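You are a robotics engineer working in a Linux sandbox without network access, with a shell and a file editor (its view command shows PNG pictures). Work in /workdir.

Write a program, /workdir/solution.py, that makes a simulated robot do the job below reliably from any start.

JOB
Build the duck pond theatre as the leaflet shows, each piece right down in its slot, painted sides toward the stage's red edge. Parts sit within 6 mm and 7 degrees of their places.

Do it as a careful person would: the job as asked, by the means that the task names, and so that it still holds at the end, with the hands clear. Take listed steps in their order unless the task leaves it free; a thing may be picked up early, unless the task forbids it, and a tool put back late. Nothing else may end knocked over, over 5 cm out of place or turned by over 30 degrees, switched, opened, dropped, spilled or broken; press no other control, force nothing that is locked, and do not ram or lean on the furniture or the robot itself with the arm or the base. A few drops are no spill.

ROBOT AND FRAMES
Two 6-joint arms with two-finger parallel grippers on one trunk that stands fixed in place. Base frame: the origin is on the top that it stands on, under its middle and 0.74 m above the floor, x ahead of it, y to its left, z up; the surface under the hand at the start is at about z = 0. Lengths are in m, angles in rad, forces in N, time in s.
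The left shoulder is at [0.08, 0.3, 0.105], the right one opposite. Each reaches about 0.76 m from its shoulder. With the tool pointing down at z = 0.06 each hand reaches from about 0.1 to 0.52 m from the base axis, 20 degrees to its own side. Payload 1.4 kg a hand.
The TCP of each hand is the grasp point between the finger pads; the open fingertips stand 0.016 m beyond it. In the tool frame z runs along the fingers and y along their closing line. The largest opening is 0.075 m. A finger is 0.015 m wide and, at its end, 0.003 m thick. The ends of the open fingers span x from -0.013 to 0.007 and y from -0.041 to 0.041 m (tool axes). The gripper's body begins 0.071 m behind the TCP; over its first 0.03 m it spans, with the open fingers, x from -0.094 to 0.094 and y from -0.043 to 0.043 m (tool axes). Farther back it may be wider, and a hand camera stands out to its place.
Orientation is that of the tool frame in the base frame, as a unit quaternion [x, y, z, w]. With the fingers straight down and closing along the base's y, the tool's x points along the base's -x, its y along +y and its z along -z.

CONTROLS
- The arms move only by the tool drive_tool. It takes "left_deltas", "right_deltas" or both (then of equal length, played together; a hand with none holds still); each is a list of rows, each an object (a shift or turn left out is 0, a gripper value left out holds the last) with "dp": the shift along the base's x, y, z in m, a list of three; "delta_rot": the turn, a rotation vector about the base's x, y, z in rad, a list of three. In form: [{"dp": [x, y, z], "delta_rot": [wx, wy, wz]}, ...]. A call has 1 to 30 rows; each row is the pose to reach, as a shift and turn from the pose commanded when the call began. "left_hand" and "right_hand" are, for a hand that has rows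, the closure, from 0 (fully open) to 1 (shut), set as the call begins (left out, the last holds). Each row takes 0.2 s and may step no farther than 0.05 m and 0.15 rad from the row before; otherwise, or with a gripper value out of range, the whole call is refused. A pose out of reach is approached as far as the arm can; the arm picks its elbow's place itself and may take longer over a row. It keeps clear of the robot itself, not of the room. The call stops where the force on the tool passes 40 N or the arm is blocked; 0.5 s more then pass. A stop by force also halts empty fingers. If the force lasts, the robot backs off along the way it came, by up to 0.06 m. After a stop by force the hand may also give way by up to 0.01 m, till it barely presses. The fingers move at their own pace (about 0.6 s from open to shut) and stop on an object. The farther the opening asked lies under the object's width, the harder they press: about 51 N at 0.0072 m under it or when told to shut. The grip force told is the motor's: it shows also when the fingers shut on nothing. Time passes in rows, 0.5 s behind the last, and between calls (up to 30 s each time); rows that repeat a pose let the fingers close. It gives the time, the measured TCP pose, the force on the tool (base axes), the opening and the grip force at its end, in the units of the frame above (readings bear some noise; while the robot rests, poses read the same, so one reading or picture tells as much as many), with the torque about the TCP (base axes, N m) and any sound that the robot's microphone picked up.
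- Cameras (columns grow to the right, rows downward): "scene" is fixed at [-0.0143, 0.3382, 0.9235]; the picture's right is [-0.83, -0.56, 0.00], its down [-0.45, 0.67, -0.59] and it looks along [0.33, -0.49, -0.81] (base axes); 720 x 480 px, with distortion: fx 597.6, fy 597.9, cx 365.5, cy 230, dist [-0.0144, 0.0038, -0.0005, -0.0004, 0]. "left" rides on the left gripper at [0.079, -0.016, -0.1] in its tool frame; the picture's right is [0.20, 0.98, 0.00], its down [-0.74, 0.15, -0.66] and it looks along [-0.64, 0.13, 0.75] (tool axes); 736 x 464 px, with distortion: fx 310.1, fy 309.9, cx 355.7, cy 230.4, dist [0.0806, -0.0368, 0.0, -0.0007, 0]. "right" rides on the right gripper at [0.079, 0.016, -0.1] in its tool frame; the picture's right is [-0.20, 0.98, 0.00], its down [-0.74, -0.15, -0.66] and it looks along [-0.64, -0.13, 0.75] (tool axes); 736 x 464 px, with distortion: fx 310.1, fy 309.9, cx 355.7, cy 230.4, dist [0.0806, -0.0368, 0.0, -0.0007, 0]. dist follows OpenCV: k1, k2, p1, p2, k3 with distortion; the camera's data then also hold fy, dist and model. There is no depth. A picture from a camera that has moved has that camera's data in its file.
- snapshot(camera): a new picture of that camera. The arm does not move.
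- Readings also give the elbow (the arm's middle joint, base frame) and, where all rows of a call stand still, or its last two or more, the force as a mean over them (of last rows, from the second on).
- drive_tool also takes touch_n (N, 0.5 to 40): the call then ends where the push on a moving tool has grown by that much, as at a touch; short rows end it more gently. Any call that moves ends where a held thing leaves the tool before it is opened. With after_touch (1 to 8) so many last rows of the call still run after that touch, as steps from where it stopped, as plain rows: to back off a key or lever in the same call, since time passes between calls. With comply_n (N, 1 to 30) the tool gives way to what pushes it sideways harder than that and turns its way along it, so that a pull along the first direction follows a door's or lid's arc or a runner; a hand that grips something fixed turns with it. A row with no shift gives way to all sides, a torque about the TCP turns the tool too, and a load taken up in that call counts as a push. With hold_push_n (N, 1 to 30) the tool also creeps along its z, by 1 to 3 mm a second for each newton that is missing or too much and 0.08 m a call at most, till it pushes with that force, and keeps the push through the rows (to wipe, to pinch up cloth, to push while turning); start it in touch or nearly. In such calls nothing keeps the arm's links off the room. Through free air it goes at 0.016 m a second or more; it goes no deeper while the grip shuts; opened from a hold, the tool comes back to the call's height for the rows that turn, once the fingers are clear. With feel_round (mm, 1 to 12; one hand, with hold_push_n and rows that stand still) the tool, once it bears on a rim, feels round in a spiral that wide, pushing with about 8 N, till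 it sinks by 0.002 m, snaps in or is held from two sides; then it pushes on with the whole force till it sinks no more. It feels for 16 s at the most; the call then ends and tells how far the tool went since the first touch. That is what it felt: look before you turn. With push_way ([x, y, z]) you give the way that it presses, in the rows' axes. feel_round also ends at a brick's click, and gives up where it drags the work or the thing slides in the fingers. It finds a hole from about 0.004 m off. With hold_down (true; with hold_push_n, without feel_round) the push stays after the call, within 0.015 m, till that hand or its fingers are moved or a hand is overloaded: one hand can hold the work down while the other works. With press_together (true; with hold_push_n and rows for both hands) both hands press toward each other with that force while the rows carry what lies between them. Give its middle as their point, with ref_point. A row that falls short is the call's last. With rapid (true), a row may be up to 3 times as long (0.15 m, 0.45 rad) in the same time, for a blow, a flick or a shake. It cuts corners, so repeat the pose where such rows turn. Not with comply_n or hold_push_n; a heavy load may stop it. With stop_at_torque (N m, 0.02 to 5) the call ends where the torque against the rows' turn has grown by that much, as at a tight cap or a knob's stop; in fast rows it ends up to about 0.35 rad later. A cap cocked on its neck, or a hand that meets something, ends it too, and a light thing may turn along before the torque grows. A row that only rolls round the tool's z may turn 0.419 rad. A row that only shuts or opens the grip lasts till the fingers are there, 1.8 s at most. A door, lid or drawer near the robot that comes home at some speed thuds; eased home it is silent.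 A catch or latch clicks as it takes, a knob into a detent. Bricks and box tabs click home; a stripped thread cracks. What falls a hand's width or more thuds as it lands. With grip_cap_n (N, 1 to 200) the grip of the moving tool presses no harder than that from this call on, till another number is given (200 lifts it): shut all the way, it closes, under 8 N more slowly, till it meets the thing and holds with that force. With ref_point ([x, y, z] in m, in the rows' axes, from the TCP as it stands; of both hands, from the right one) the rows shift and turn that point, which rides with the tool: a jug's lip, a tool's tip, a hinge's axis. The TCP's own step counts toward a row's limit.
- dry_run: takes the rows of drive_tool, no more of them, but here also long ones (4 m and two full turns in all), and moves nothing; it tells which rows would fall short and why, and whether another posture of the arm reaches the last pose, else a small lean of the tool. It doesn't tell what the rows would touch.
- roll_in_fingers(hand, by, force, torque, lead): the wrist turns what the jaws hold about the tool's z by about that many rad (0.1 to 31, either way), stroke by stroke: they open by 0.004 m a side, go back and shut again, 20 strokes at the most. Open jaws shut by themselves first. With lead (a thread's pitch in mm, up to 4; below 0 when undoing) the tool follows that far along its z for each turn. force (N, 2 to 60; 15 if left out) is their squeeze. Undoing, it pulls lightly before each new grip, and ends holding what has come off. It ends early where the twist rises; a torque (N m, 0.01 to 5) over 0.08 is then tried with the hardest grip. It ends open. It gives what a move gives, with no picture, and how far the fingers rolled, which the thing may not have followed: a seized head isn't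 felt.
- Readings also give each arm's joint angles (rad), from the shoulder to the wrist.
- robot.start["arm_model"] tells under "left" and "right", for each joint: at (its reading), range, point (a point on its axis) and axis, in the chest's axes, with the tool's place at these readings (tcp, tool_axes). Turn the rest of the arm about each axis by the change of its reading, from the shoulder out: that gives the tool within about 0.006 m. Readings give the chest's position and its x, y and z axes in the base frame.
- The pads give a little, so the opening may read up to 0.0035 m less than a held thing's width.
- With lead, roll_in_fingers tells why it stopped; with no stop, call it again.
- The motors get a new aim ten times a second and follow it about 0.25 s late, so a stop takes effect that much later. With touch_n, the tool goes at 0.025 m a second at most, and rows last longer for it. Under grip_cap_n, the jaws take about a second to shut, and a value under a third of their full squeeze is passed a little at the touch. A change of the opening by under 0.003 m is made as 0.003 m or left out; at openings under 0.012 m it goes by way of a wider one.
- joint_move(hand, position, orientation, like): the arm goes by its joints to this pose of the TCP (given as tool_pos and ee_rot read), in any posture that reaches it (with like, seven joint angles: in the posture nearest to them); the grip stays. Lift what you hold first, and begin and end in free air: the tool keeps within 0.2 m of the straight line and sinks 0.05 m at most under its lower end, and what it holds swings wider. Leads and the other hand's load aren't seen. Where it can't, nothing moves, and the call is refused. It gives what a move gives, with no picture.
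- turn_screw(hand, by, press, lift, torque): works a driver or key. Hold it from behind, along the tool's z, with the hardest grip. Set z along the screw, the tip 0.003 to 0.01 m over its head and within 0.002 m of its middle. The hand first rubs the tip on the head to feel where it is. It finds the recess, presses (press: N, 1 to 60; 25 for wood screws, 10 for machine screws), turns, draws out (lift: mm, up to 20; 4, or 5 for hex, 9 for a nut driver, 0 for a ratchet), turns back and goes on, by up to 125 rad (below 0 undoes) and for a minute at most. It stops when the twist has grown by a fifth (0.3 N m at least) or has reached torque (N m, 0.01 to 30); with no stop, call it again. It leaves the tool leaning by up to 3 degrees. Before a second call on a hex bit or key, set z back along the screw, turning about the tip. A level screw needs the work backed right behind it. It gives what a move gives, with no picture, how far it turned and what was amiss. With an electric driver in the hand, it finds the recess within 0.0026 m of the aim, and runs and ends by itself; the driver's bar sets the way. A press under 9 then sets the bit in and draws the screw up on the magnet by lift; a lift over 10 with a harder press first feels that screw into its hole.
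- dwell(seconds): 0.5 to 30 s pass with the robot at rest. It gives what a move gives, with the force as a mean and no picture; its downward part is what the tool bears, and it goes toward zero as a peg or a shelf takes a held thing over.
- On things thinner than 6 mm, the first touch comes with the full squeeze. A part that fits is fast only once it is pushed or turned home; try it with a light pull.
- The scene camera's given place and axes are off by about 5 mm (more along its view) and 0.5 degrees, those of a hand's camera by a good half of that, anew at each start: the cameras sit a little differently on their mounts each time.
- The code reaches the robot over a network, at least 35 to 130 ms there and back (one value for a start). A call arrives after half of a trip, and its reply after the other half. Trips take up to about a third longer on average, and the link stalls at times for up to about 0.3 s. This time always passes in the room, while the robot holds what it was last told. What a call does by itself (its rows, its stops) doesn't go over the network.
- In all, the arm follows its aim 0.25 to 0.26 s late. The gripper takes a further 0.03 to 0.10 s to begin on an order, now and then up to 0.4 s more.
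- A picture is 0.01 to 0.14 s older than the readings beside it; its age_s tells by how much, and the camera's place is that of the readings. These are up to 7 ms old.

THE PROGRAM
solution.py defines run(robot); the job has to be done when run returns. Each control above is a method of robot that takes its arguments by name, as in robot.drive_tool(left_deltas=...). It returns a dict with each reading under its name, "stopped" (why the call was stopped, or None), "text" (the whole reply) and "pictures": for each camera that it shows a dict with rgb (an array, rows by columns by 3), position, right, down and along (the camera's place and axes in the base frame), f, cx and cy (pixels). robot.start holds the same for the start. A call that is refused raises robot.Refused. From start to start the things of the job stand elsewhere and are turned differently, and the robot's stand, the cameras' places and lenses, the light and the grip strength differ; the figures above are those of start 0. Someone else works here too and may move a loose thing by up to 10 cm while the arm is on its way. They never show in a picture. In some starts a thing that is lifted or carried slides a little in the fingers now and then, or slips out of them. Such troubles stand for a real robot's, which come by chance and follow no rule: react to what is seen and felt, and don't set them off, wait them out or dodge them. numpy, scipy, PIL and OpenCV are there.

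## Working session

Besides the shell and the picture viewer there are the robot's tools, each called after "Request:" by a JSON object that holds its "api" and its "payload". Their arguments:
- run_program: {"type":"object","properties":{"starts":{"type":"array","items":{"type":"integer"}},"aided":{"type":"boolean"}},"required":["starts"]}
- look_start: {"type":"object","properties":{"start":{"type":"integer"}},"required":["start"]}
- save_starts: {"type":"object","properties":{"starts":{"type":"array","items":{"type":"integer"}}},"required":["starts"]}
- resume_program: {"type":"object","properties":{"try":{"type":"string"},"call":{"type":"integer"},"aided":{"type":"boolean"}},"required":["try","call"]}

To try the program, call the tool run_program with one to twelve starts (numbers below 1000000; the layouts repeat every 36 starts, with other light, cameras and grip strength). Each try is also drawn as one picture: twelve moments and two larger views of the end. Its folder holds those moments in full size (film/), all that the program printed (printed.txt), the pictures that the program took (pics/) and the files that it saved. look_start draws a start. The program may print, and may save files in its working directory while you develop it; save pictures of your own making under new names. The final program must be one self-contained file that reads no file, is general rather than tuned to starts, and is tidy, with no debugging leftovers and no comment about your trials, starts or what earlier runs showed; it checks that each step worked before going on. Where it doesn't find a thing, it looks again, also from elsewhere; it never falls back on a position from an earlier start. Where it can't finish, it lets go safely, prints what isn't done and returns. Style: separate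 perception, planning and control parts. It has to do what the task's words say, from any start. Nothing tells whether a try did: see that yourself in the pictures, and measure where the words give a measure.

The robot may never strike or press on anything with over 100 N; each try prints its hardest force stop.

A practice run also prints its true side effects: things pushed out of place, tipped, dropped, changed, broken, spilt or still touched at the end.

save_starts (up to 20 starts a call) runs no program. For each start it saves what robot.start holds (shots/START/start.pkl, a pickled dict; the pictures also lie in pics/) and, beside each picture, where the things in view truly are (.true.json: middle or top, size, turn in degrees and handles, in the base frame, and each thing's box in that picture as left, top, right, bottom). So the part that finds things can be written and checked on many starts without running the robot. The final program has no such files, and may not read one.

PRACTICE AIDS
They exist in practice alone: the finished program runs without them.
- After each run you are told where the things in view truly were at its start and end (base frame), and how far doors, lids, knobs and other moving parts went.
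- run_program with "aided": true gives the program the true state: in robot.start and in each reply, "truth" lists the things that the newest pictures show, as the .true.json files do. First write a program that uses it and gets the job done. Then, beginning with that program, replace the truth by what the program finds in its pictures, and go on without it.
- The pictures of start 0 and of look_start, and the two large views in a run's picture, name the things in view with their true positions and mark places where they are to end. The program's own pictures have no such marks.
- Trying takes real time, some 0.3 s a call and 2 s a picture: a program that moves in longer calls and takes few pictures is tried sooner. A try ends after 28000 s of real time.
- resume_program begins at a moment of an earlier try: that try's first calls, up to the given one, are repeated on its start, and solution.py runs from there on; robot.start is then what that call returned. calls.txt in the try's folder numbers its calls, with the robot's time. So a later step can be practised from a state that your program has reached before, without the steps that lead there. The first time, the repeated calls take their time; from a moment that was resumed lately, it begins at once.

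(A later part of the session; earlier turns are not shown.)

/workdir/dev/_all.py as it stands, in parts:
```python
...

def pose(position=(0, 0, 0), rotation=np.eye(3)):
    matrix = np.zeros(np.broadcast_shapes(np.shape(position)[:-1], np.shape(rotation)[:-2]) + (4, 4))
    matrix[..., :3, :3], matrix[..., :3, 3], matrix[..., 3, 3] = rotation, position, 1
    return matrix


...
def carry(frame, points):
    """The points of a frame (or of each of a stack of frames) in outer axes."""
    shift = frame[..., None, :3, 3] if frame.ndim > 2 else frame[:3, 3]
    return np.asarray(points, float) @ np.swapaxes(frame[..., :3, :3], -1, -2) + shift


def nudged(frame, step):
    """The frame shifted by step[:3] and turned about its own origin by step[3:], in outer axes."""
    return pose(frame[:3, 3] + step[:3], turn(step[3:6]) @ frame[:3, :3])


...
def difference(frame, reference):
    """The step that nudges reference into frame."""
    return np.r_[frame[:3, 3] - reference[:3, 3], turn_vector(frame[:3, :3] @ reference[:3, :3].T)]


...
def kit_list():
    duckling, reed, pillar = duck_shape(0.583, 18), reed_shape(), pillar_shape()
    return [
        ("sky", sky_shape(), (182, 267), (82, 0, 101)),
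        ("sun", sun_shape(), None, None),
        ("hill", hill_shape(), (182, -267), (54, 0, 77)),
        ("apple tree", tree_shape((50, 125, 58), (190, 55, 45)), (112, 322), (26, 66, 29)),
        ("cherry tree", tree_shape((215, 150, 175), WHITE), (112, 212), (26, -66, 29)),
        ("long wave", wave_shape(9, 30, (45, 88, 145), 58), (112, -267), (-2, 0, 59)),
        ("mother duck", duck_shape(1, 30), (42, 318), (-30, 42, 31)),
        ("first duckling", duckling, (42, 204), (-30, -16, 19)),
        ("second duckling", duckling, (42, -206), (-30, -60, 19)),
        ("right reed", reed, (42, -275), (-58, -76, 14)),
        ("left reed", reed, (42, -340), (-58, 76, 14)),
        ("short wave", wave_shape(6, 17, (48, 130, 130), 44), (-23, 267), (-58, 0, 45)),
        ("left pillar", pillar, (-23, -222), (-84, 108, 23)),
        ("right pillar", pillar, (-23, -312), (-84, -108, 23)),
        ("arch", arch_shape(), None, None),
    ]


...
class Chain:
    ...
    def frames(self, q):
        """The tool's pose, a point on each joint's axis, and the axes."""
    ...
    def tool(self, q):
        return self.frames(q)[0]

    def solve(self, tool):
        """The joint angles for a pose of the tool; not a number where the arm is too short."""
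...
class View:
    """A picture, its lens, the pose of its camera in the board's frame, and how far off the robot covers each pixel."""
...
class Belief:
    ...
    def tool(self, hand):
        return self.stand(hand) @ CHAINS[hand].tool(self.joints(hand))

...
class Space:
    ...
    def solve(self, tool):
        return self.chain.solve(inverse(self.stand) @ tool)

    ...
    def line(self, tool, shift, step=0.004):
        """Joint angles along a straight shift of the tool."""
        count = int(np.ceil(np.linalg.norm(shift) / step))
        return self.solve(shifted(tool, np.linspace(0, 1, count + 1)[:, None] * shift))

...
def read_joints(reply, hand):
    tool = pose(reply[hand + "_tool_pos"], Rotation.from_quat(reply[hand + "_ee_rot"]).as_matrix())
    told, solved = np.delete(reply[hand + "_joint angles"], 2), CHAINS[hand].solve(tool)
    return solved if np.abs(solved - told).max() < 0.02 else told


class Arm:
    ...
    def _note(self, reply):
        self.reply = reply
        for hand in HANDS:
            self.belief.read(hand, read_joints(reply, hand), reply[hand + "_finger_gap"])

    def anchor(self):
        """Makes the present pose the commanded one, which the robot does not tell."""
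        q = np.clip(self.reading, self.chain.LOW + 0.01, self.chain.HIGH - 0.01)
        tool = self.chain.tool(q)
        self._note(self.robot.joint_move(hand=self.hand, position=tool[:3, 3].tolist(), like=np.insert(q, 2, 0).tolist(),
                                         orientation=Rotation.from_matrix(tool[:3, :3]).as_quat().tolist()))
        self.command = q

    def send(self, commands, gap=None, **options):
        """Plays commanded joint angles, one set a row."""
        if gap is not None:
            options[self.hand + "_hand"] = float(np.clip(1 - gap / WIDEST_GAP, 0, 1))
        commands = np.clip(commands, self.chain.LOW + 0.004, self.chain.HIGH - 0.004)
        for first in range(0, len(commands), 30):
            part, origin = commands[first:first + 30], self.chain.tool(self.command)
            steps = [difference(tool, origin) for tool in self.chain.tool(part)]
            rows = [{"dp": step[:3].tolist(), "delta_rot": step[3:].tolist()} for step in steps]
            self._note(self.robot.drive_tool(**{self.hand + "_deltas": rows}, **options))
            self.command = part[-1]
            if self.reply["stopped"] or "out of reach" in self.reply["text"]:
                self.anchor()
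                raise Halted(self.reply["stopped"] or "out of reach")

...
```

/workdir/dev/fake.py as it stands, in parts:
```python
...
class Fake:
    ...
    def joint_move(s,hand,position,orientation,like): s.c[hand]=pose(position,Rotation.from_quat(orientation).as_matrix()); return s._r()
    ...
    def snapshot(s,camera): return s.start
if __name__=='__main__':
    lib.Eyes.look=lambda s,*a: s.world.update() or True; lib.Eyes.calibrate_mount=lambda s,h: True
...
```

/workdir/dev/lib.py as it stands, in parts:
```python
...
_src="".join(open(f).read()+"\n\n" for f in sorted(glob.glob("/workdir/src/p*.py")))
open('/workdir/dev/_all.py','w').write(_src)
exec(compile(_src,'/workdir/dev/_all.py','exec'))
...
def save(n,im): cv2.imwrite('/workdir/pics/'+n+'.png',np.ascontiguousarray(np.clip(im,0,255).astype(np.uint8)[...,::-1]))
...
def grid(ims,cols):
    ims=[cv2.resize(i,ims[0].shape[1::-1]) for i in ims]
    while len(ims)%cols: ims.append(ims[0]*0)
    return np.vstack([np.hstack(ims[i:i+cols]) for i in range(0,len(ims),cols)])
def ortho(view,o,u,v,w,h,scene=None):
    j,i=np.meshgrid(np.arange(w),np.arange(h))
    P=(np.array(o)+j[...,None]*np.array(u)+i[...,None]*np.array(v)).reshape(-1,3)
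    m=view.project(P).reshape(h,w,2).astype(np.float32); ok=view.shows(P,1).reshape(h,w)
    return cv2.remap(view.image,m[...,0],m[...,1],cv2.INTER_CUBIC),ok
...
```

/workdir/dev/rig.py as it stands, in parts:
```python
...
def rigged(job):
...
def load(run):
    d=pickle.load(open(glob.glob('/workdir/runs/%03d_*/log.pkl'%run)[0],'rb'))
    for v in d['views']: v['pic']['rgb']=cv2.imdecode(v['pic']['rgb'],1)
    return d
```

```bash
cd /workdir; cat > dev/tabs.py <<'E'
import sys; sys.path.insert(0,'/workdir/dev')
from rig import *
def rect(d,n,name,x,y0,y1,z0,z1,sc=10,outline=True):
    v=[q for q in d['views'] if q['n']==n][0]; V=View(v['pic']); V.pose=v['pose']; T=v['pieces'][name]
    w,h=int((y1-y0)*sc),int((z1-z0)*sc)
    im,ok=ortho(V,carry(T,np.array([x,y1,z1])*MM),T[:3,1]*-MM/sc,T[:3,2]*-MM/sc,w,h); im=np.clip(im,0,255).astype(np.uint8)
    for y in range(int(np.ceil(y0/5))*5,int(y1)+1,5):
        for z in range(int(np.ceil(z0/5))*5,int(z1)+1,5): cv2.circle(im,(int((y1-y)*sc),int((z1-z)*sc)),3 if y==0 or z==0 else 1,(255,0,255),-1)
    cv2.putText(im,'%d %s'%(n,name),(5,18),0,0.55,(255,0,255),2); return im
if __name__=='__main__':
    d=load(10)
    ims=[rect(d,n,k,x,-28+o,28+o,-20,12) for n,k,x,o in ((54,'sky',-2,35),(54,'sky',-2,-35),(100,'apple tree',-2,0),(106,'apple tree',-2,0),(146,'mother duck',-2,0),(152,'mother duck',-2,0),(195,'second duckling',-2,0),(201,'second duckling',-2,0),(242,'right reed',-2,0),(248,'right reed',-2,0),(291,'left pillar',-2,0),(295,'left pillar',-2,0))]
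    save('a',grid(ims,3))
E
python dev/tabs.py
```

```text
(no output)
```

View /workdir/pics/a.png

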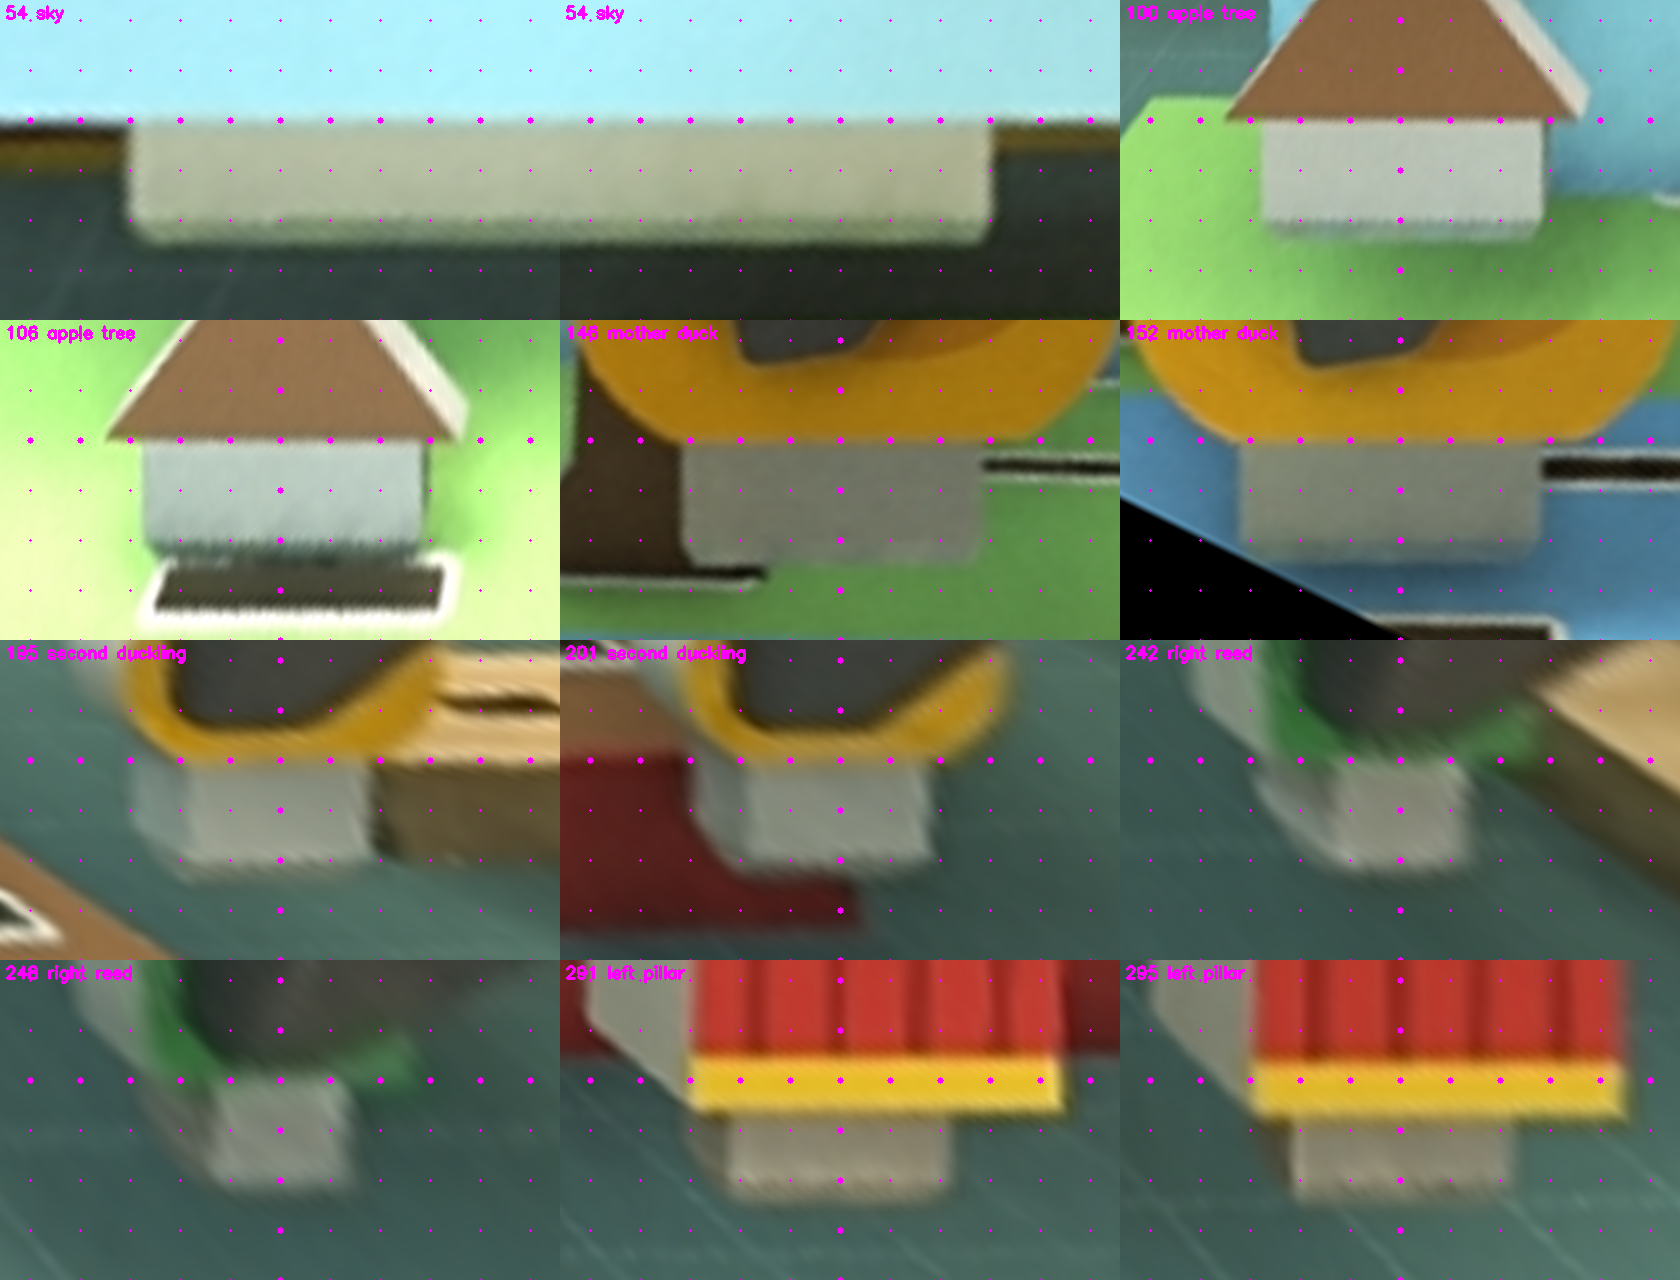

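```bash
cd /workdir; cat > dev/lag.py <<'E'
import sys; sys.path.insert(0,'/workdir/dev')
from rig import *
def moves(run):
    d=load(run); cmd={}; rd={}; out=[]
    for i,(n,kw,r) in enumerate(d['log']):
        for h in HANDS:
            c=CHAINS[h]; q=read_joints(r,h)
            if n=='joint_move' and kw['hand']==h: cmd[h]=c.solve(pose(kw['position'],Rotation.from_quat(kw['orientation']).as_matrix()))
            if h+'_deltas' in kw and h in cmd:
                T=c.tool(cmd[h]); Q=np.array([c.solve(nudged(T,np.r_[x['dp'],x['delta_rot']])) for x in kw[h+'_deltas']])
                out.append(dict(n=i+1,hand=h,c0=cmd[h],Q=Q,q0=rd[h],q1=q,t=r['time_s'],dt=r['time_s']-d['log'][i-1][2]['time_s'],f=r[h+'_force'])); cmd[h]=Q[-1]
            rd[h]=q
    return out
if __name__=='__main__':
    M=moves(int(sys.argv[1]))
    W=np.full((900,1700,3),255,np.uint8)
    for a,h in enumerate(HANDS):
        for j in range(6):
            ox,oy=j*283+141,a*450+225; cv2.line(W,(ox-140,oy),(ox+140,oy),(0,0,0)); cv2.line(W,(ox-140,oy-220),(ox-140,oy+220),(0,0,0))
            for k in (-30,-20,-10,10,20,30): cv2.line(W,(ox-140,oy-k*6),(ox+140,oy-k*6),(220,220,220))
            P=[]
            for m in M:
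                if m['hand']!=h: continue
                Q=m['Q']; mv=(m['q1']-m['q0'])[j]
                if len(Q)<3 or np.abs(Q[-1]-Q[-3]).max()>1e-5 or abs(mv)<0.0015: continue
                P.append((CHAINS[h].load(m['q1'])[j] if j in(1,2,3,4) else m['q1'][j],(Q[-1]-m['q1'])[j],mv))
            P=np.array(P); lo,hi=P[:,0].min(),P[:,0].max(); cv2.putText(W,'%s %d %.2f..%.2f'%(h,j,lo,hi),(ox-135,oy-205),0,.5,(0,0,0))
            for x,y,mv in P: cv2.circle(W,(int(ox-130+260*(x-lo)/(hi-lo)),int(oy-y*6000)),2 if abs(mv)<.01 else 4,(255,0,0) if mv>0 else (0,0,255),-1 if abs(mv)<.01 else 1)
    save('a',W)
E
python dev/lag.py 10
```

```text
Traceback (most recent call last):
  File "/workdir/dev/lag.py", line 15, in <module>
    M=moves(int(sys.argv[1]))
  File "/workdir/dev/lag.py", line 7, in moves
    c=CHAINS[h]; q=read_joints(r,h)
                   ~~~~~~~~~~~^^^^^
  File "/workdir/dev/_all.py", line 1299, in read_joints
    tool = pose(reply[hand + "_tool_pos"], Rotation.from_quat(reply[hand + "_ee_rot"]).as_matrix())
                ~~~~~^^^^^^^^^^^^^^^^^^^^
KeyError: 'left_tool_pos'
```

```bash
cd /workdir; python - <<'E'
import sys; sys.path.insert(0,'/workdir/dev')
from rig import *
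d=load(10)
import collections
print(collections.Counter((n,'left_tool_pos' in r,'right_tool_pos' in r) for n,kw,r in d['log']))
print([r for n,kw,r in d['log'] if 'left_tool_pos' not in r][:2])
E
sed -i "s/    for i,(n,kw,r) in enumerate(d\['log'\]):/    for i,(n,kw,r) in enumerate(d['log']):\n        if n=='snapshot': continue/" dev/lag.py; python dev/lag.py 10
```

```text
Counter({('drive_tool', True, True): 217, ('snapshot', False, False): 95, ('joint_move', True, True): 2})
[{'stopped': None, 'text': 'taken', 'taken': ''}, {'stopped': None, 'text': 'taken', 'taken': ''}]Traceback (most recent call last):
  File "/workdir/dev/lag.py", line 16, in <module>
    M=moves(int(sys.argv[1]))
  File "/workdir/dev/lag.py", line 12, in moves
    out.append(dict(n=i+1,hand=h,c0=cmd[h],Q=Q,q0=rd[h],q1=q,t=r['time_s'],dt=r['time_s']-d['log'][i-1][2]['time_s'],f=r[h+'_force'])); cmd[h]=Q[-1]
                                                                                          ~~~~~~~~~~~~~~~~^^^^^^^^^^
KeyError: 'time_s'
```

```bash
cd /workdir; sed -i "s/,dt=r\['time_s'\]-d\['log'\]\[i-1\]\[2\]\['time_s'\]//" dev/lag.py; python dev/lag.py 10
```

```text
(no output)
```

View /workdir/pics/a.png

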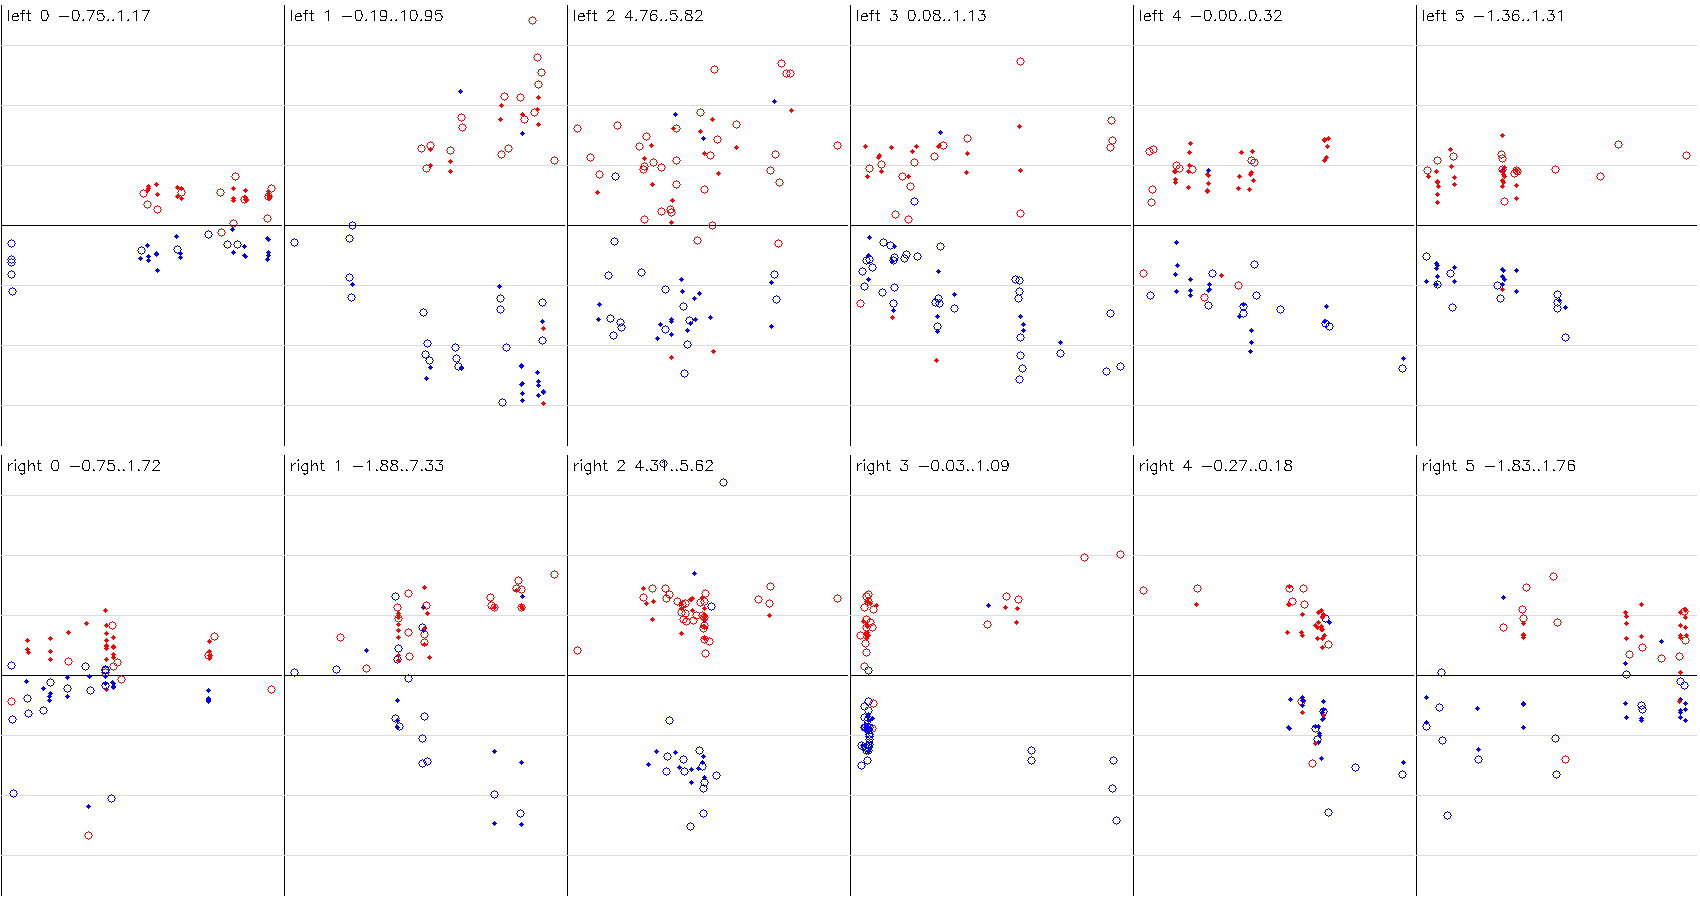

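```bash
cd /workdir; cat > /tmp/a.py <<'E'
import sys; sys.path.insert(0,'/workdir/dev')
from lag import *
M=moves(10)
for m in M:
    if (50<m['n']<78 or 148<m['n']<170) and m['hand']=='left' or 197<m['n']<213:
        print('%3d %2d'%(m['n'],len(m['Q'])),' | '.join('%6.1f %6.1f %5.1f'%(1000*(m['Q'][-1]-m['c0'])[j],1000*(m['q1']-m['q0'])[j],1000*(m['Q'][-1]-m['q1'])[j]) for j in range(6)))
E
python /tmp/a.py
```

```text
 51  3    0.0    0.6  -0.2 |    0.0    0.2  25.2 |    0.0   -0.7 -42.3 |    0.0    0.1  -9.1 |    0.0    3.0   7.5 |   -0.0    2.8   8.4
 56  9    7.8    4.3   4.0 |  -63.0  -24.1 -13.0 |  204.5  151.9   9.0 | -140.4 -134.2 -12.3 |    9.2    7.0  12.2 |   12.1   17.5   3.9
 57  4  -15.1   -6.4  -4.7 |   -1.3    3.0 -17.3 |  -32.0   -6.1 -16.9 |   -6.1   -3.1 -15.3 |    2.1    6.0   8.4 |  -18.1   -5.2  -9.0
 58  4   -0.4   -0.2  -4.9 |   -4.3   -1.4 -20.2 |   -1.3   -8.7  -9.6 |   -3.0   -1.7 -16.6 |  -27.5    0.2 -19.4 |   -1.9   -3.3  -7.6
 61  4   -0.0    1.2  -6.0 |   -8.5   -0.1 -28.6 |   49.6   28.2  11.8 |  -18.1  -15.9 -18.7 |   -4.9   -3.2 -21.0 |   -0.0   -0.9  -6.7
 62  4    0.0   -1.5  -4.5 |    7.8   -1.1 -19.7 |    0.0   14.9  -3.1 |   -2.2  -11.6  -9.3 |   -1.6   -3.1 -19.6 |    0.0   -1.1  -5.7
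 63  4    0.0   -0.3  -4.3 |   -7.2   -0.4 -26.5 |  -24.2   -1.4 -25.9 |   27.5    1.7  16.5 |   30.9    2.5   8.8 |   14.6    1.9   7.0
 64  4   14.6    5.9   4.5 |    7.2    0.8 -20.1 |    0.0  -17.7  -8.2 |    0.0   14.6   1.9 |  -29.1   -2.7 -17.6 |    0.0   -0.2   7.2
 66  4    0.4    0.2   4.6 |   -8.0    1.5 -29.7 |   27.0   -1.8  20.5 |  -22.7    0.1 -21.0 |    0.0    0.1 -17.7 |    3.3    0.2  10.3
 67  4    0.0    0.3   4.3 |    7.6   -1.5 -20.6 |    8.7   22.2   7.0 |   -8.8  -18.7 -11.1 |    0.0    0.4 -18.1 |   -2.1    1.1   7.1
 68  4   -0.0    0.0   4.3 |   -8.1   -0.9 -27.8 |  -30.4  -10.9 -12.4 |   29.7    9.6   9.0 |    0.0   -0.3 -17.9 |    1.9   -0.8   9.8
 69  4    0.0   -0.2   4.5 |    4.1    0.9 -24.6 |   37.7   -0.3  25.6 |  -35.3   -0.5 -25.8 |    0.0   -0.1 -17.8 |   -1.8   -0.2   8.1
 70  6   -0.0    1.0   3.5 |   -4.7   -1.6 -27.7 |   24.2   22.9  27.0 |  -19.5  -19.5 -25.8 |    0.0    0.8 -18.6 |    3.2    1.8   9.5
 71  6  -14.2   -9.9  -0.8 |   -4.2   -4.0 -27.9 |   23.1   24.8  25.3 |  -19.1  -23.1 -21.8 |    0.0  -12.0  -6.6 |   -2.9   -0.8   7.4
 72  6   14.9    8.0   6.1 |   -3.6  -12.3 -19.2 |   22.2   22.2  25.2 |  -18.6  -16.6 -23.9 |   27.7   10.4  10.8 |    2.4    1.8   8.1
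 75  4   -0.0    0.7   5.4 |   -0.0   -3.1 -16.1 |    0.0    6.1  19.1 |    0.0   -6.3 -17.5 |    0.0    4.9   5.8 |   -0.0   -0.0   8.1
 77 18  -55.5  -46.8  -3.3 |   66.9   16.7  34.1 | -410.2 -351.4 -39.7 |  386.1  341.3  27.2 |  -45.7  -28.1 -11.8 |  -55.0  -34.6 -12.2
149  4  -17.1   -6.6  -5.8 |   -6.1    2.6  19.2 |  -23.4   -3.2 -18.2 |   -0.0   -0.4  -5.4 |    0.0    2.4   7.5 |   -0.0    4.7   4.4
150  4   -0.6    0.5  -6.9 |    8.2   -0.5  28.0 |   -2.2    1.7 -22.1 |   -0.0   -1.8  -3.6 |  -20.7   -2.0 -11.1 |  -17.5   -2.1 -11.0
153  4   19.0    7.4   4.7 |    6.7   11.2  23.5 |   40.2   15.5   2.5 |  -15.4  -15.6  -3.4 |   20.9    2.8   7.0 |    0.0   -0.7 -10.3
154  4  -16.6   -7.4  -4.6 |  -51.1   -1.5 -26.1 |  -21.5   -2.8 -16.1 |   15.4    0.7  11.3 |  -19.3   -5.6  -6.7 |    0.0    0.5 -10.8
155  4   16.3    6.8   5.0 |   -3.0   -2.4 -26.8 |   20.5    4.0   0.4 |    1.7   -0.5  13.5 |   18.6    4.4   7.6 |    0.0   -0.8 -10.0
156  4    0.0    0.5   4.4 |   -0.7    1.0 -28.4 |  -19.8   -3.6 -15.8 |    2.2    2.8  12.9 |    0.0   -0.2   7.7 |    0.0   -2.3  -7.7
158  4  -15.6   -6.1  -5.0 |   -3.4   -3.3 -28.4 |   21.7    1.8   4.1 |  -21.1   -2.0  -6.2 |    2.2    0.9   9.0 |   17.6    1.2   8.8
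159  4    0.0   -0.3  -4.7 |   -0.0   -0.1 -28.4 |    0.9    0.1   4.9 |   -1.8    0.0  -8.0 |    1.3    0.2  10.2 |    2.7    1.1  10.4
160  4    0.0   -2.5  -2.2 |    0.0   -0.3 -28.1 |    0.8    0.9   4.9 |    1.8   -0.5  -5.7 |    1.1   -0.4  11.7 |    0.0   -1.1  11.4
161  6   15.8    8.1   5.5 |   -0.9   -0.9 -28.1 |   13.9    2.8  16.1 |  -14.1   -5.6 -14.2 |    1.5    4.2   9.0 |   -2.6    2.2   6.6
162  8    0.8    1.9   4.4 |   -1.2   -4.7 -24.7 |   16.3   25.6   6.8 |  -15.4  -24.3  -5.4 |  -20.2   -2.9  -8.3 |   -0.0   -0.5   7.1
163  8  -14.5   -7.6  -2.5 |   47.7    0.1  23.0 |   17.4   13.4  10.7 |  -17.4  -12.4 -10.4 |   -0.0   -5.3  -3.0 |   -0.0   -1.5   8.6
164  8   14.2    7.1   4.5 |    2.0    3.7  21.3 |   16.7   11.4  16.0 |  -15.1  -12.4 -13.2 |   15.9    4.0   8.9 |    2.8    2.3   9.1
167  4    0.0    0.0   4.5 |   -0.0    4.6  16.7 |    0.0   -2.4  18.4 |    0.0    2.3 -15.4 |    0.0    0.4   8.5 |    0.0   -0.3   9.4
169 11   15.4   13.9   6.0 |  173.7  179.6  10.8 | -486.5 -476.1   8.0 |  303.9  286.7   1.8 |    2.1   -0.8  11.5 |   15.5   16.0   8.9
198  4  -11.0   -8.4  -1.3 |  -32.9  -15.6 -10.6 |  -23.3   -1.5 -10.2 |   -1.3    0.6 -10.7 |   -3.3  -11.1  -6.2 |  -19.9  -12.4  -1.8
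199  4   11.1    5.2   4.6 |   30.2   14.1   5.4 |   22.9    0.6  12.1 |   -2.0   -3.7  -8.9 |   21.0    5.0   9.8 |   15.0    3.6   9.6
202  4    1.3   -0.6   6.5 |   -0.0   -0.8   6.2 |   12.2   13.9  10.4 |  -13.3  -13.2  -9.0 |    2.7   -0.0  12.5 |    3.6    2.2  11.0
203  4    1.9    0.7   7.7 |    0.6    0.9   6.0 |  -22.9   -1.4 -11.1 |    0.0    0.0  -9.1 |    2.7    4.4  10.7 |    1.4    0.7  11.7
204  4   -2.4   -0.5   5.9 |    0.0    0.2   5.8 |    0.0   -0.4 -10.7 |   -0.0   -0.4  -8.7 |  -21.0   -2.8  -7.5 |    0.0    3.7   8.0
206  4    1.8    2.9   4.8 |   -0.0   -1.6   7.4 |   23.6    5.9   7.0 |   -1.9   -3.7  -6.9 |   18.4    2.8   8.2 |  -19.8   -4.2  -7.6
207  4  -13.5   -6.8  -1.9 |    1.7    0.0   9.1 |  -21.9   -0.9 -14.0 |   18.7    4.9   6.9 |  -17.8   -2.2  -7.4 |    0.0   -1.2  -6.4
208  4   12.1    6.8   3.5 |    1.7    3.0   7.8 |   -3.1   -1.7 -15.4 |  -17.8   -1.4  -9.5 |    0.0   -0.0  -7.4 |   -0.0   -1.7  -4.7
209  6  -12.0   -6.4  -2.2 |    1.4   -2.1  11.3 |   32.9    5.7  11.7 |  -14.8  -13.6 -10.7 |    0.0    0.6  -8.0 |   17.7    2.2  10.8
210  7   11.7    3.3   6.2 |    7.5    4.2  14.6 |   16.7   16.1  12.3 |  -18.7  -19.2 -10.2 |    0.0   -1.7  -6.3 |    2.2    0.5  12.5
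211  7    2.5    0.6   8.1 |    0.3    9.8   5.1 |   14.0   12.8  13.5 |  -17.2  -14.8 -12.5 |   16.7    2.8   7.6 |    2.0    0.5  14.0
212  6   -2.1    3.1   2.8 |    4.6    0.4   9.3 |   14.4   15.2  12.8 |  -20.1  -20.1 -12.5 |  -16.5   -0.5  -8.3 |    1.6    6.0   9.6
```

```bash
cd /workdir; cat > /tmp/a.py <<'E'
import sys; sys.path.insert(0,'/workdir/dev')
from lag import *
M=moves(10); d=load(10)
for m in M:
    if (50<m['n']<78 or 148<m['n']<170) and m['hand']=='left' or 197<m['n']<213:
        h=m['hand']; r=d['log'][m['n']-1][2]; T,P,A=CHAINS[h].frames(m['q1'])
        F=np.array(r.get(h+'_mean force',r[h+'_force'])); Mo=np.array(r[h+'_moment'])
        tau=np.einsum('jc,jc->j',A,np.cross(T[:3,3]-P,F)+Mo)
        print('%3d %2d'%(m['n'],len(m['Q'])),' | '.join('%6.1f %5.1f %5.2f'%(1000*(m['q1']-m['q0'])[j],1000*(m['Q'][-1]-m['q1'])[j],-tau[j]) for j in range(5)),np.round(m['q1'][1:4],2),np.round(1000*difference(CHAINS[h].tool(m['Q'][-1]),T),1)[:3])
E
python /tmp/a.py
```

```text
 51  3    0.6  -0.2 -0.29 |    0.2  25.2 -1.04 |   -0.7 -42.3 -1.48 |    0.1  -9.1 -1.28 |    3.0   7.5  0.05 [0.74 0.72 1.09] [ 6.4 -6.3  1.8]
 56  9    4.3   4.0  0.59 |  -24.1 -13.0  1.28 |  151.9   9.0  1.56 | -134.2 -12.3  1.09 |    7.0  12.2 -0.05 [0.71 0.87 0.95] [ 0.1 -0.8  4.3]
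 57  4   -6.4  -4.7 -0.03 |    3.0 -17.3 -0.54 |   -6.1 -16.9 -0.20 |   -3.1 -15.3  0.07 |    6.0   8.4 -0.06 [0.72 0.87 0.95] [ 6.8 -1.7 16.3]
 58  4   -0.2  -4.9 -0.24 |   -1.4 -20.2 -1.08 |   -8.7  -9.6 -1.02 |   -1.7 -16.6 -0.59 |    0.2 -19.4  0.02 [0.72 0.86 0.95] [ 2.1 -2.9 16.7]
 61  4    1.2  -6.0  0.21 |   -0.1 -28.6  0.07 |   28.2  11.8  0.80 |  -15.9 -18.7  0.90 |   -3.2 -21.0 -0.11 [0.72 0.89 0.93] [ 0.5 -0.4 13.7]
 62  4   -1.5  -4.5  0.26 |   -1.1 -19.7  0.34 |   14.9  -3.1  1.07 |  -11.6  -9.3  1.04 |   -3.1 -19.6 -0.14 [0.71 0.9  0.92] [ 0.5 -1.3 13.3]
 63  4   -0.3  -4.3 -0.01 |   -0.4 -26.5 -0.45 |   -1.4 -25.9  0.26 |    1.7  16.5  0.59 |    2.5   8.8 -0.05 [0.71 0.9  0.92] [ 2.4  2.5 20.8]
 64  4    5.9   4.5  0.09 |    0.8 -20.1 -1.11 |  -17.7  -8.2 -1.04 |   14.6   1.9 -0.55 |   -2.7 -17.6 -0.14 [0.72 0.88 0.94] [-4.9 -2.5 14. ]
 66  4    0.2   4.6  0.60 |    1.5 -29.7  0.32 |   -1.8  20.5  0.99 |    0.1 -21.0  0.97 |    0.1 -17.7 -0.23 [0.72 0.88 0.94] [-5.2 -2.5 11.3]
 67  4    0.3   4.3  0.51 |   -1.5 -20.6  0.04 |   22.2   7.0  0.75 |  -18.7 -11.1  0.86 |    0.4 -18.1 -0.25 [0.72 0.9  0.92] [-4.7 -2.9 10.3]
 68  4    0.0   4.3  0.10 |   -0.9 -27.8 -1.42 |  -10.9 -12.4 -1.09 |    9.6   9.0 -0.42 |   -0.3 -17.9 -0.21 [0.71 0.89 0.93] [-5.8 -1.5 18.7]
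 69  4   -0.2   4.5  0.53 |    0.9 -24.6  0.26 |   -0.3  25.6  0.91 |   -0.5 -25.8  0.91 |   -0.1 -17.8 -0.22 [0.72 0.89 0.93] [-4.8 -2.9  7.3]
 70  6    1.0   3.5  0.63 |   -1.6 -27.7  0.35 |   22.9  27.0  0.97 |  -19.5 -25.8  0.91 |    0.8 -18.6 -0.24 [0.71 0.91 0.91] [-4.7 -2.3  8.5]
 71  6   -9.9  -0.8  0.68 |   -4.0 -27.9  1.26 |   24.8  25.3  1.64 |  -23.1 -21.8  1.16 |  -12.0  -6.6 -0.13 [0.71 0.94 0.89] [-1.3  0.2  8.2]
 72  6    8.0   6.1  0.56 |  -12.3 -19.2  1.58 |   22.2  25.2  1.81 |  -16.6 -23.9  1.01 |   10.4  10.8 -0.19 [0.7  0.96 0.87] [-1.6 -1.1  3.1]
 75  4    0.7   5.4  0.50 |   -3.1 -16.1  1.18 |    6.1  19.1  1.52 |   -6.3 -17.5  1.01 |    4.9   5.8 -0.10 [0.69 0.97 0.86] [-2.1 -1.1  3.2]
 77 18  -46.8  -3.3 -0.48 |   16.7  34.1 -0.77 | -351.4 -39.7 -1.32 |  341.3  27.2 -1.33 |  -28.1 -11.8  0.07 [0.71 0.61 1.21] [ 1.3 -1.1 -6.4]
149  4   -6.6  -5.8  0.00 |    2.6  19.2 -0.70 |   -3.2 -18.2 -1.21 |   -0.4  -5.4 -0.99 |    2.4   7.5  0.04 [0.75 0.96 1.25] [ 5.4 -2.7 -3.7]
150  4    0.5  -6.9 -0.19 |   -0.5  28.0 -0.39 |    1.7 -22.1 -0.97 |   -1.8  -3.6 -0.91 |   -2.0 -11.1  0.04 [0.75 0.96 1.25] [ 3.7 -4.  -6.6]
153  4    7.4   4.7  0.03 |   11.2  23.5  0.27 |   15.5   2.5  0.03 |  -15.6  -3.4 -0.17 |    2.8   7.0  0.03 [0.76 0.98 1.23] [ -0.7   0.2 -10.9]
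154  4   -7.4  -4.6 -0.07 |   -1.5 -26.1 -0.01 |   -2.8 -16.1  0.59 |    0.7  11.3  0.71 |   -5.6  -6.7 -0.01 [0.76 0.98 1.23] [ 1.9 -0.9 15.5]
155  4    6.8   5.0  0.18 |   -2.4 -26.8  0.28 |    4.0   0.4  1.11 |   -0.5  13.5  1.11 |    4.4   7.6 -0.03 [0.75 0.98 1.23] [-1.5  2.  11.4]
156  4    0.5   4.4  0.07 |    1.0 -28.4 -0.14 |   -3.6 -15.8  0.26 |    2.8  12.9  0.41 |   -0.2   7.7  0.01 [0.75 0.98 1.24] [ 0.1 -1.2 16.3]
158  4   -6.1  -5.0 -0.02 |   -3.3 -28.4  0.38 |    1.8   4.1  1.02 |   -2.0  -6.2  0.95 |    0.9   9.0 -0.00 [0.75 0.98 1.23] [ 3.6  0.4 11.3]
159  4   -0.3  -4.7 -0.09 |   -0.1 -28.4 -0.42 |    0.1   4.9 -0.20 |    0.0  -8.0  0.05 |    0.2  10.2  0.08 [0.75 0.98 1.23] [ 3.7  0.1 11.1]
160  4   -2.5  -2.2 -0.20 |   -0.3 -28.1 -0.04 |    0.9   4.9  0.38 |   -0.5  -5.7  0.47 |   -0.4  11.7  0.08 [0.75 0.98 1.23] [ 2.6  0.3 11. ]
161  6    8.1   5.5  0.09 |   -0.9 -28.1  0.56 |    2.8  16.1  1.18 |   -5.6 -14.2  1.00 |    4.2   9.0 -0.01 [0.75 0.98 1.23] [-1.  -1.   8.2]
162  8    1.9   4.4  0.30 |   -4.7 -24.7  0.58 |   25.6   6.8  1.31 |  -24.3  -5.4  1.13 |   -2.9  -8.3 -0.11 [0.75 1.01 1.2 ] [-3.2 -1.8  9.1]
163  8   -7.6  -2.5 -0.22 |    0.1  23.0  0.60 |   13.4  10.7  0.33 |  -12.4 -10.4 -0.03 |   -5.3  -3.0  0.07 [0.75 1.02 1.19] [ -0.2   1.2 -12.7]
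164  8    7.1   4.5  0.07 |    3.7  21.3  0.44 |   11.4  16.0  0.20 |  -12.4 -13.2 -0.07 |    4.0   8.9 -0.04 [0.75 1.03 1.18] [ -1.6   1.4 -13.3]
167  4    0.0   4.5  0.05 |    4.6  16.7  0.26 |   -2.4  18.4 -0.03 |    2.3 -15.4 -0.20 |    0.4   8.5 -0.05 [0.75 1.03 1.18] [ -1.6   1.2 -11.9]
169 11   13.9   6.0  0.10 |  179.6  10.8 -0.50 | -476.1   8.0 -0.83 |  286.7   1.8 -0.86 |   -0.8  11.5 -0.05 [0.93 0.55 1.47] [-2.   1.4 -6.9]
198  4   -8.4  -1.3 -0.04 |  -15.6 -10.6 -0.24 |   -1.5 -10.2 -0.29 |    0.6 -10.7 -0.08 |  -11.1  -6.2 -0.02 [-0.3   2.3   1.13] [5.4 2.  5.1]
199  4    5.2   4.6  0.02 |   14.1   5.4  0.11 |    0.6  12.1  0.06 |   -3.7  -8.9 -0.14 |    5.0   9.8  0.01 [-0.29  2.3   1.13] [-1.2 -1.1 -4.4]
202  4   -0.6   6.5  0.13 |   -0.8   6.2  0.16 |   13.9  10.4  0.34 |  -13.2  -9.0  0.13 |   -0.0  12.5 -0.05 [-0.29  2.31  1.12] [-0.8 -1.1 -4.3]
203  4    0.7   7.7 -0.11 |    0.9   6.0 -0.15 |   -1.4 -11.1 -0.55 |    0.0  -9.1 -0.34 |    4.4  10.7  0.03 [-0.29  2.31  1.12] [5.3 0.9 1.4]
204  4   -0.5   5.9  0.04 |    0.2   5.8 -0.13 |   -0.4 -10.7 -0.42 |   -0.4  -8.7 -0.29 |   -2.8  -7.5 -0.13 [-0.29  2.31  1.12] [4.4 3.4 2.1]
206  4    2.9   4.8  0.06 |   -1.6   7.4  0.08 |    5.9   7.0  0.17 |   -3.7  -6.9  0.01 |    2.8   8.2  0.07 [-0.29  2.32  1.11] [-1.2 -0.6 -3.4]
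207  4   -6.8  -1.9 -0.20 |    0.0   9.1 -0.20 |   -0.9 -14.0 -0.57 |    4.9   6.9 -0.24 |   -2.2  -7.4  0.07 [-0.29  2.31  1.12] [1.7 1.3 2.2]
208  4    6.8   3.5  0.06 |    3.0   7.8 -0.20 |   -1.7 -15.4 -0.64 |   -1.4  -9.5 -0.36 |   -0.0  -7.4 -0.17 [-0.28  2.31  1.12] [5.5 3.3 3. ]
209  6   -6.4  -2.2 -0.09 |   -2.1  11.3  0.12 |    5.7  11.7  0.17 |  -13.6 -10.7  0.00 |    0.6  -8.0  0.12 [-0.29  2.32  1.1 ] [-1.   0.6 -4.5]
210  7    3.3   6.2  0.07 |    4.2  14.6  0.18 |   16.1  12.3  0.27 |  -19.2 -10.2  0.01 |   -1.7  -6.3  0.02 [-0.28  2.33  1.08] [-2.2  1.7 -5.3]
211  7    0.6   8.1  0.06 |    9.8   5.1  0.14 |   12.8  13.5  0.14 |  -14.8 -12.5 -0.07 |    2.8   7.6 -0.02 [-0.27  2.35  1.07] [-1.2 -0.  -4.6]
212  6    3.1   2.8  0.08 |    0.4   9.3  0.19 |   15.2  12.8  0.36 |  -20.1 -12.5  0.04 |   -0.5  -8.3 -0.03 [-0.27  2.36  1.05] [-1.6  1.5 -4.4]
```

```bash
cd /workdir; cat > solution.py <<'E'
import sys; sys.path.insert(0,'/workdir/dev')
from rig import *
def job(b,spy):
    h='left'; a=b.arms[h]; c=a.chain; a.anchor()
    def jm(q):
        T=c.tool(q); a._note(spy.joint_move(hand=h,position=T[:3,3].tolist(),like=np.insert(q,2,0).tolist(),orientation=Rotation.from_matrix(T[:3,:3]).as_quat().tolist())); a.command=q
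    q0=np.array([-0.5,0.6,0.9,0.9,1.4,0.3])
    a.send(np.linspace(a.command,a.command+[0,-0.15,0,0,0,0],5)[1:])
    jm(q0)
    for mode in ('drive','joint'):
        for way in ([0,-.5,1,-.5,0,0],[0,0,1,-1,0,0],[.3,0,0,0,.6,.6]):
            print(mode,way)
            for k in (4,1,1,1,1,1,-4,-1,-1,-1,-1,-1,-.3,-.3,-.3,4):
                q=a.command+np.array(way)*k*0.008; r=a.reading; t=a.reply['time_s']
                if mode=='drive': a.send([q]*3)
                else: jm(q)
                print('%4.1f %.1fs'%(k,a.reply['time_s']-t),' | '.join('%5.1f %5.1f'%(1000*(a.reading-r)[j],1000*(q-a.reading)[j]) for j in range(6)))
            jm(q0)
    print(a.reply['text'])
run=rigged(job)
E
```

```text
(no output)
```

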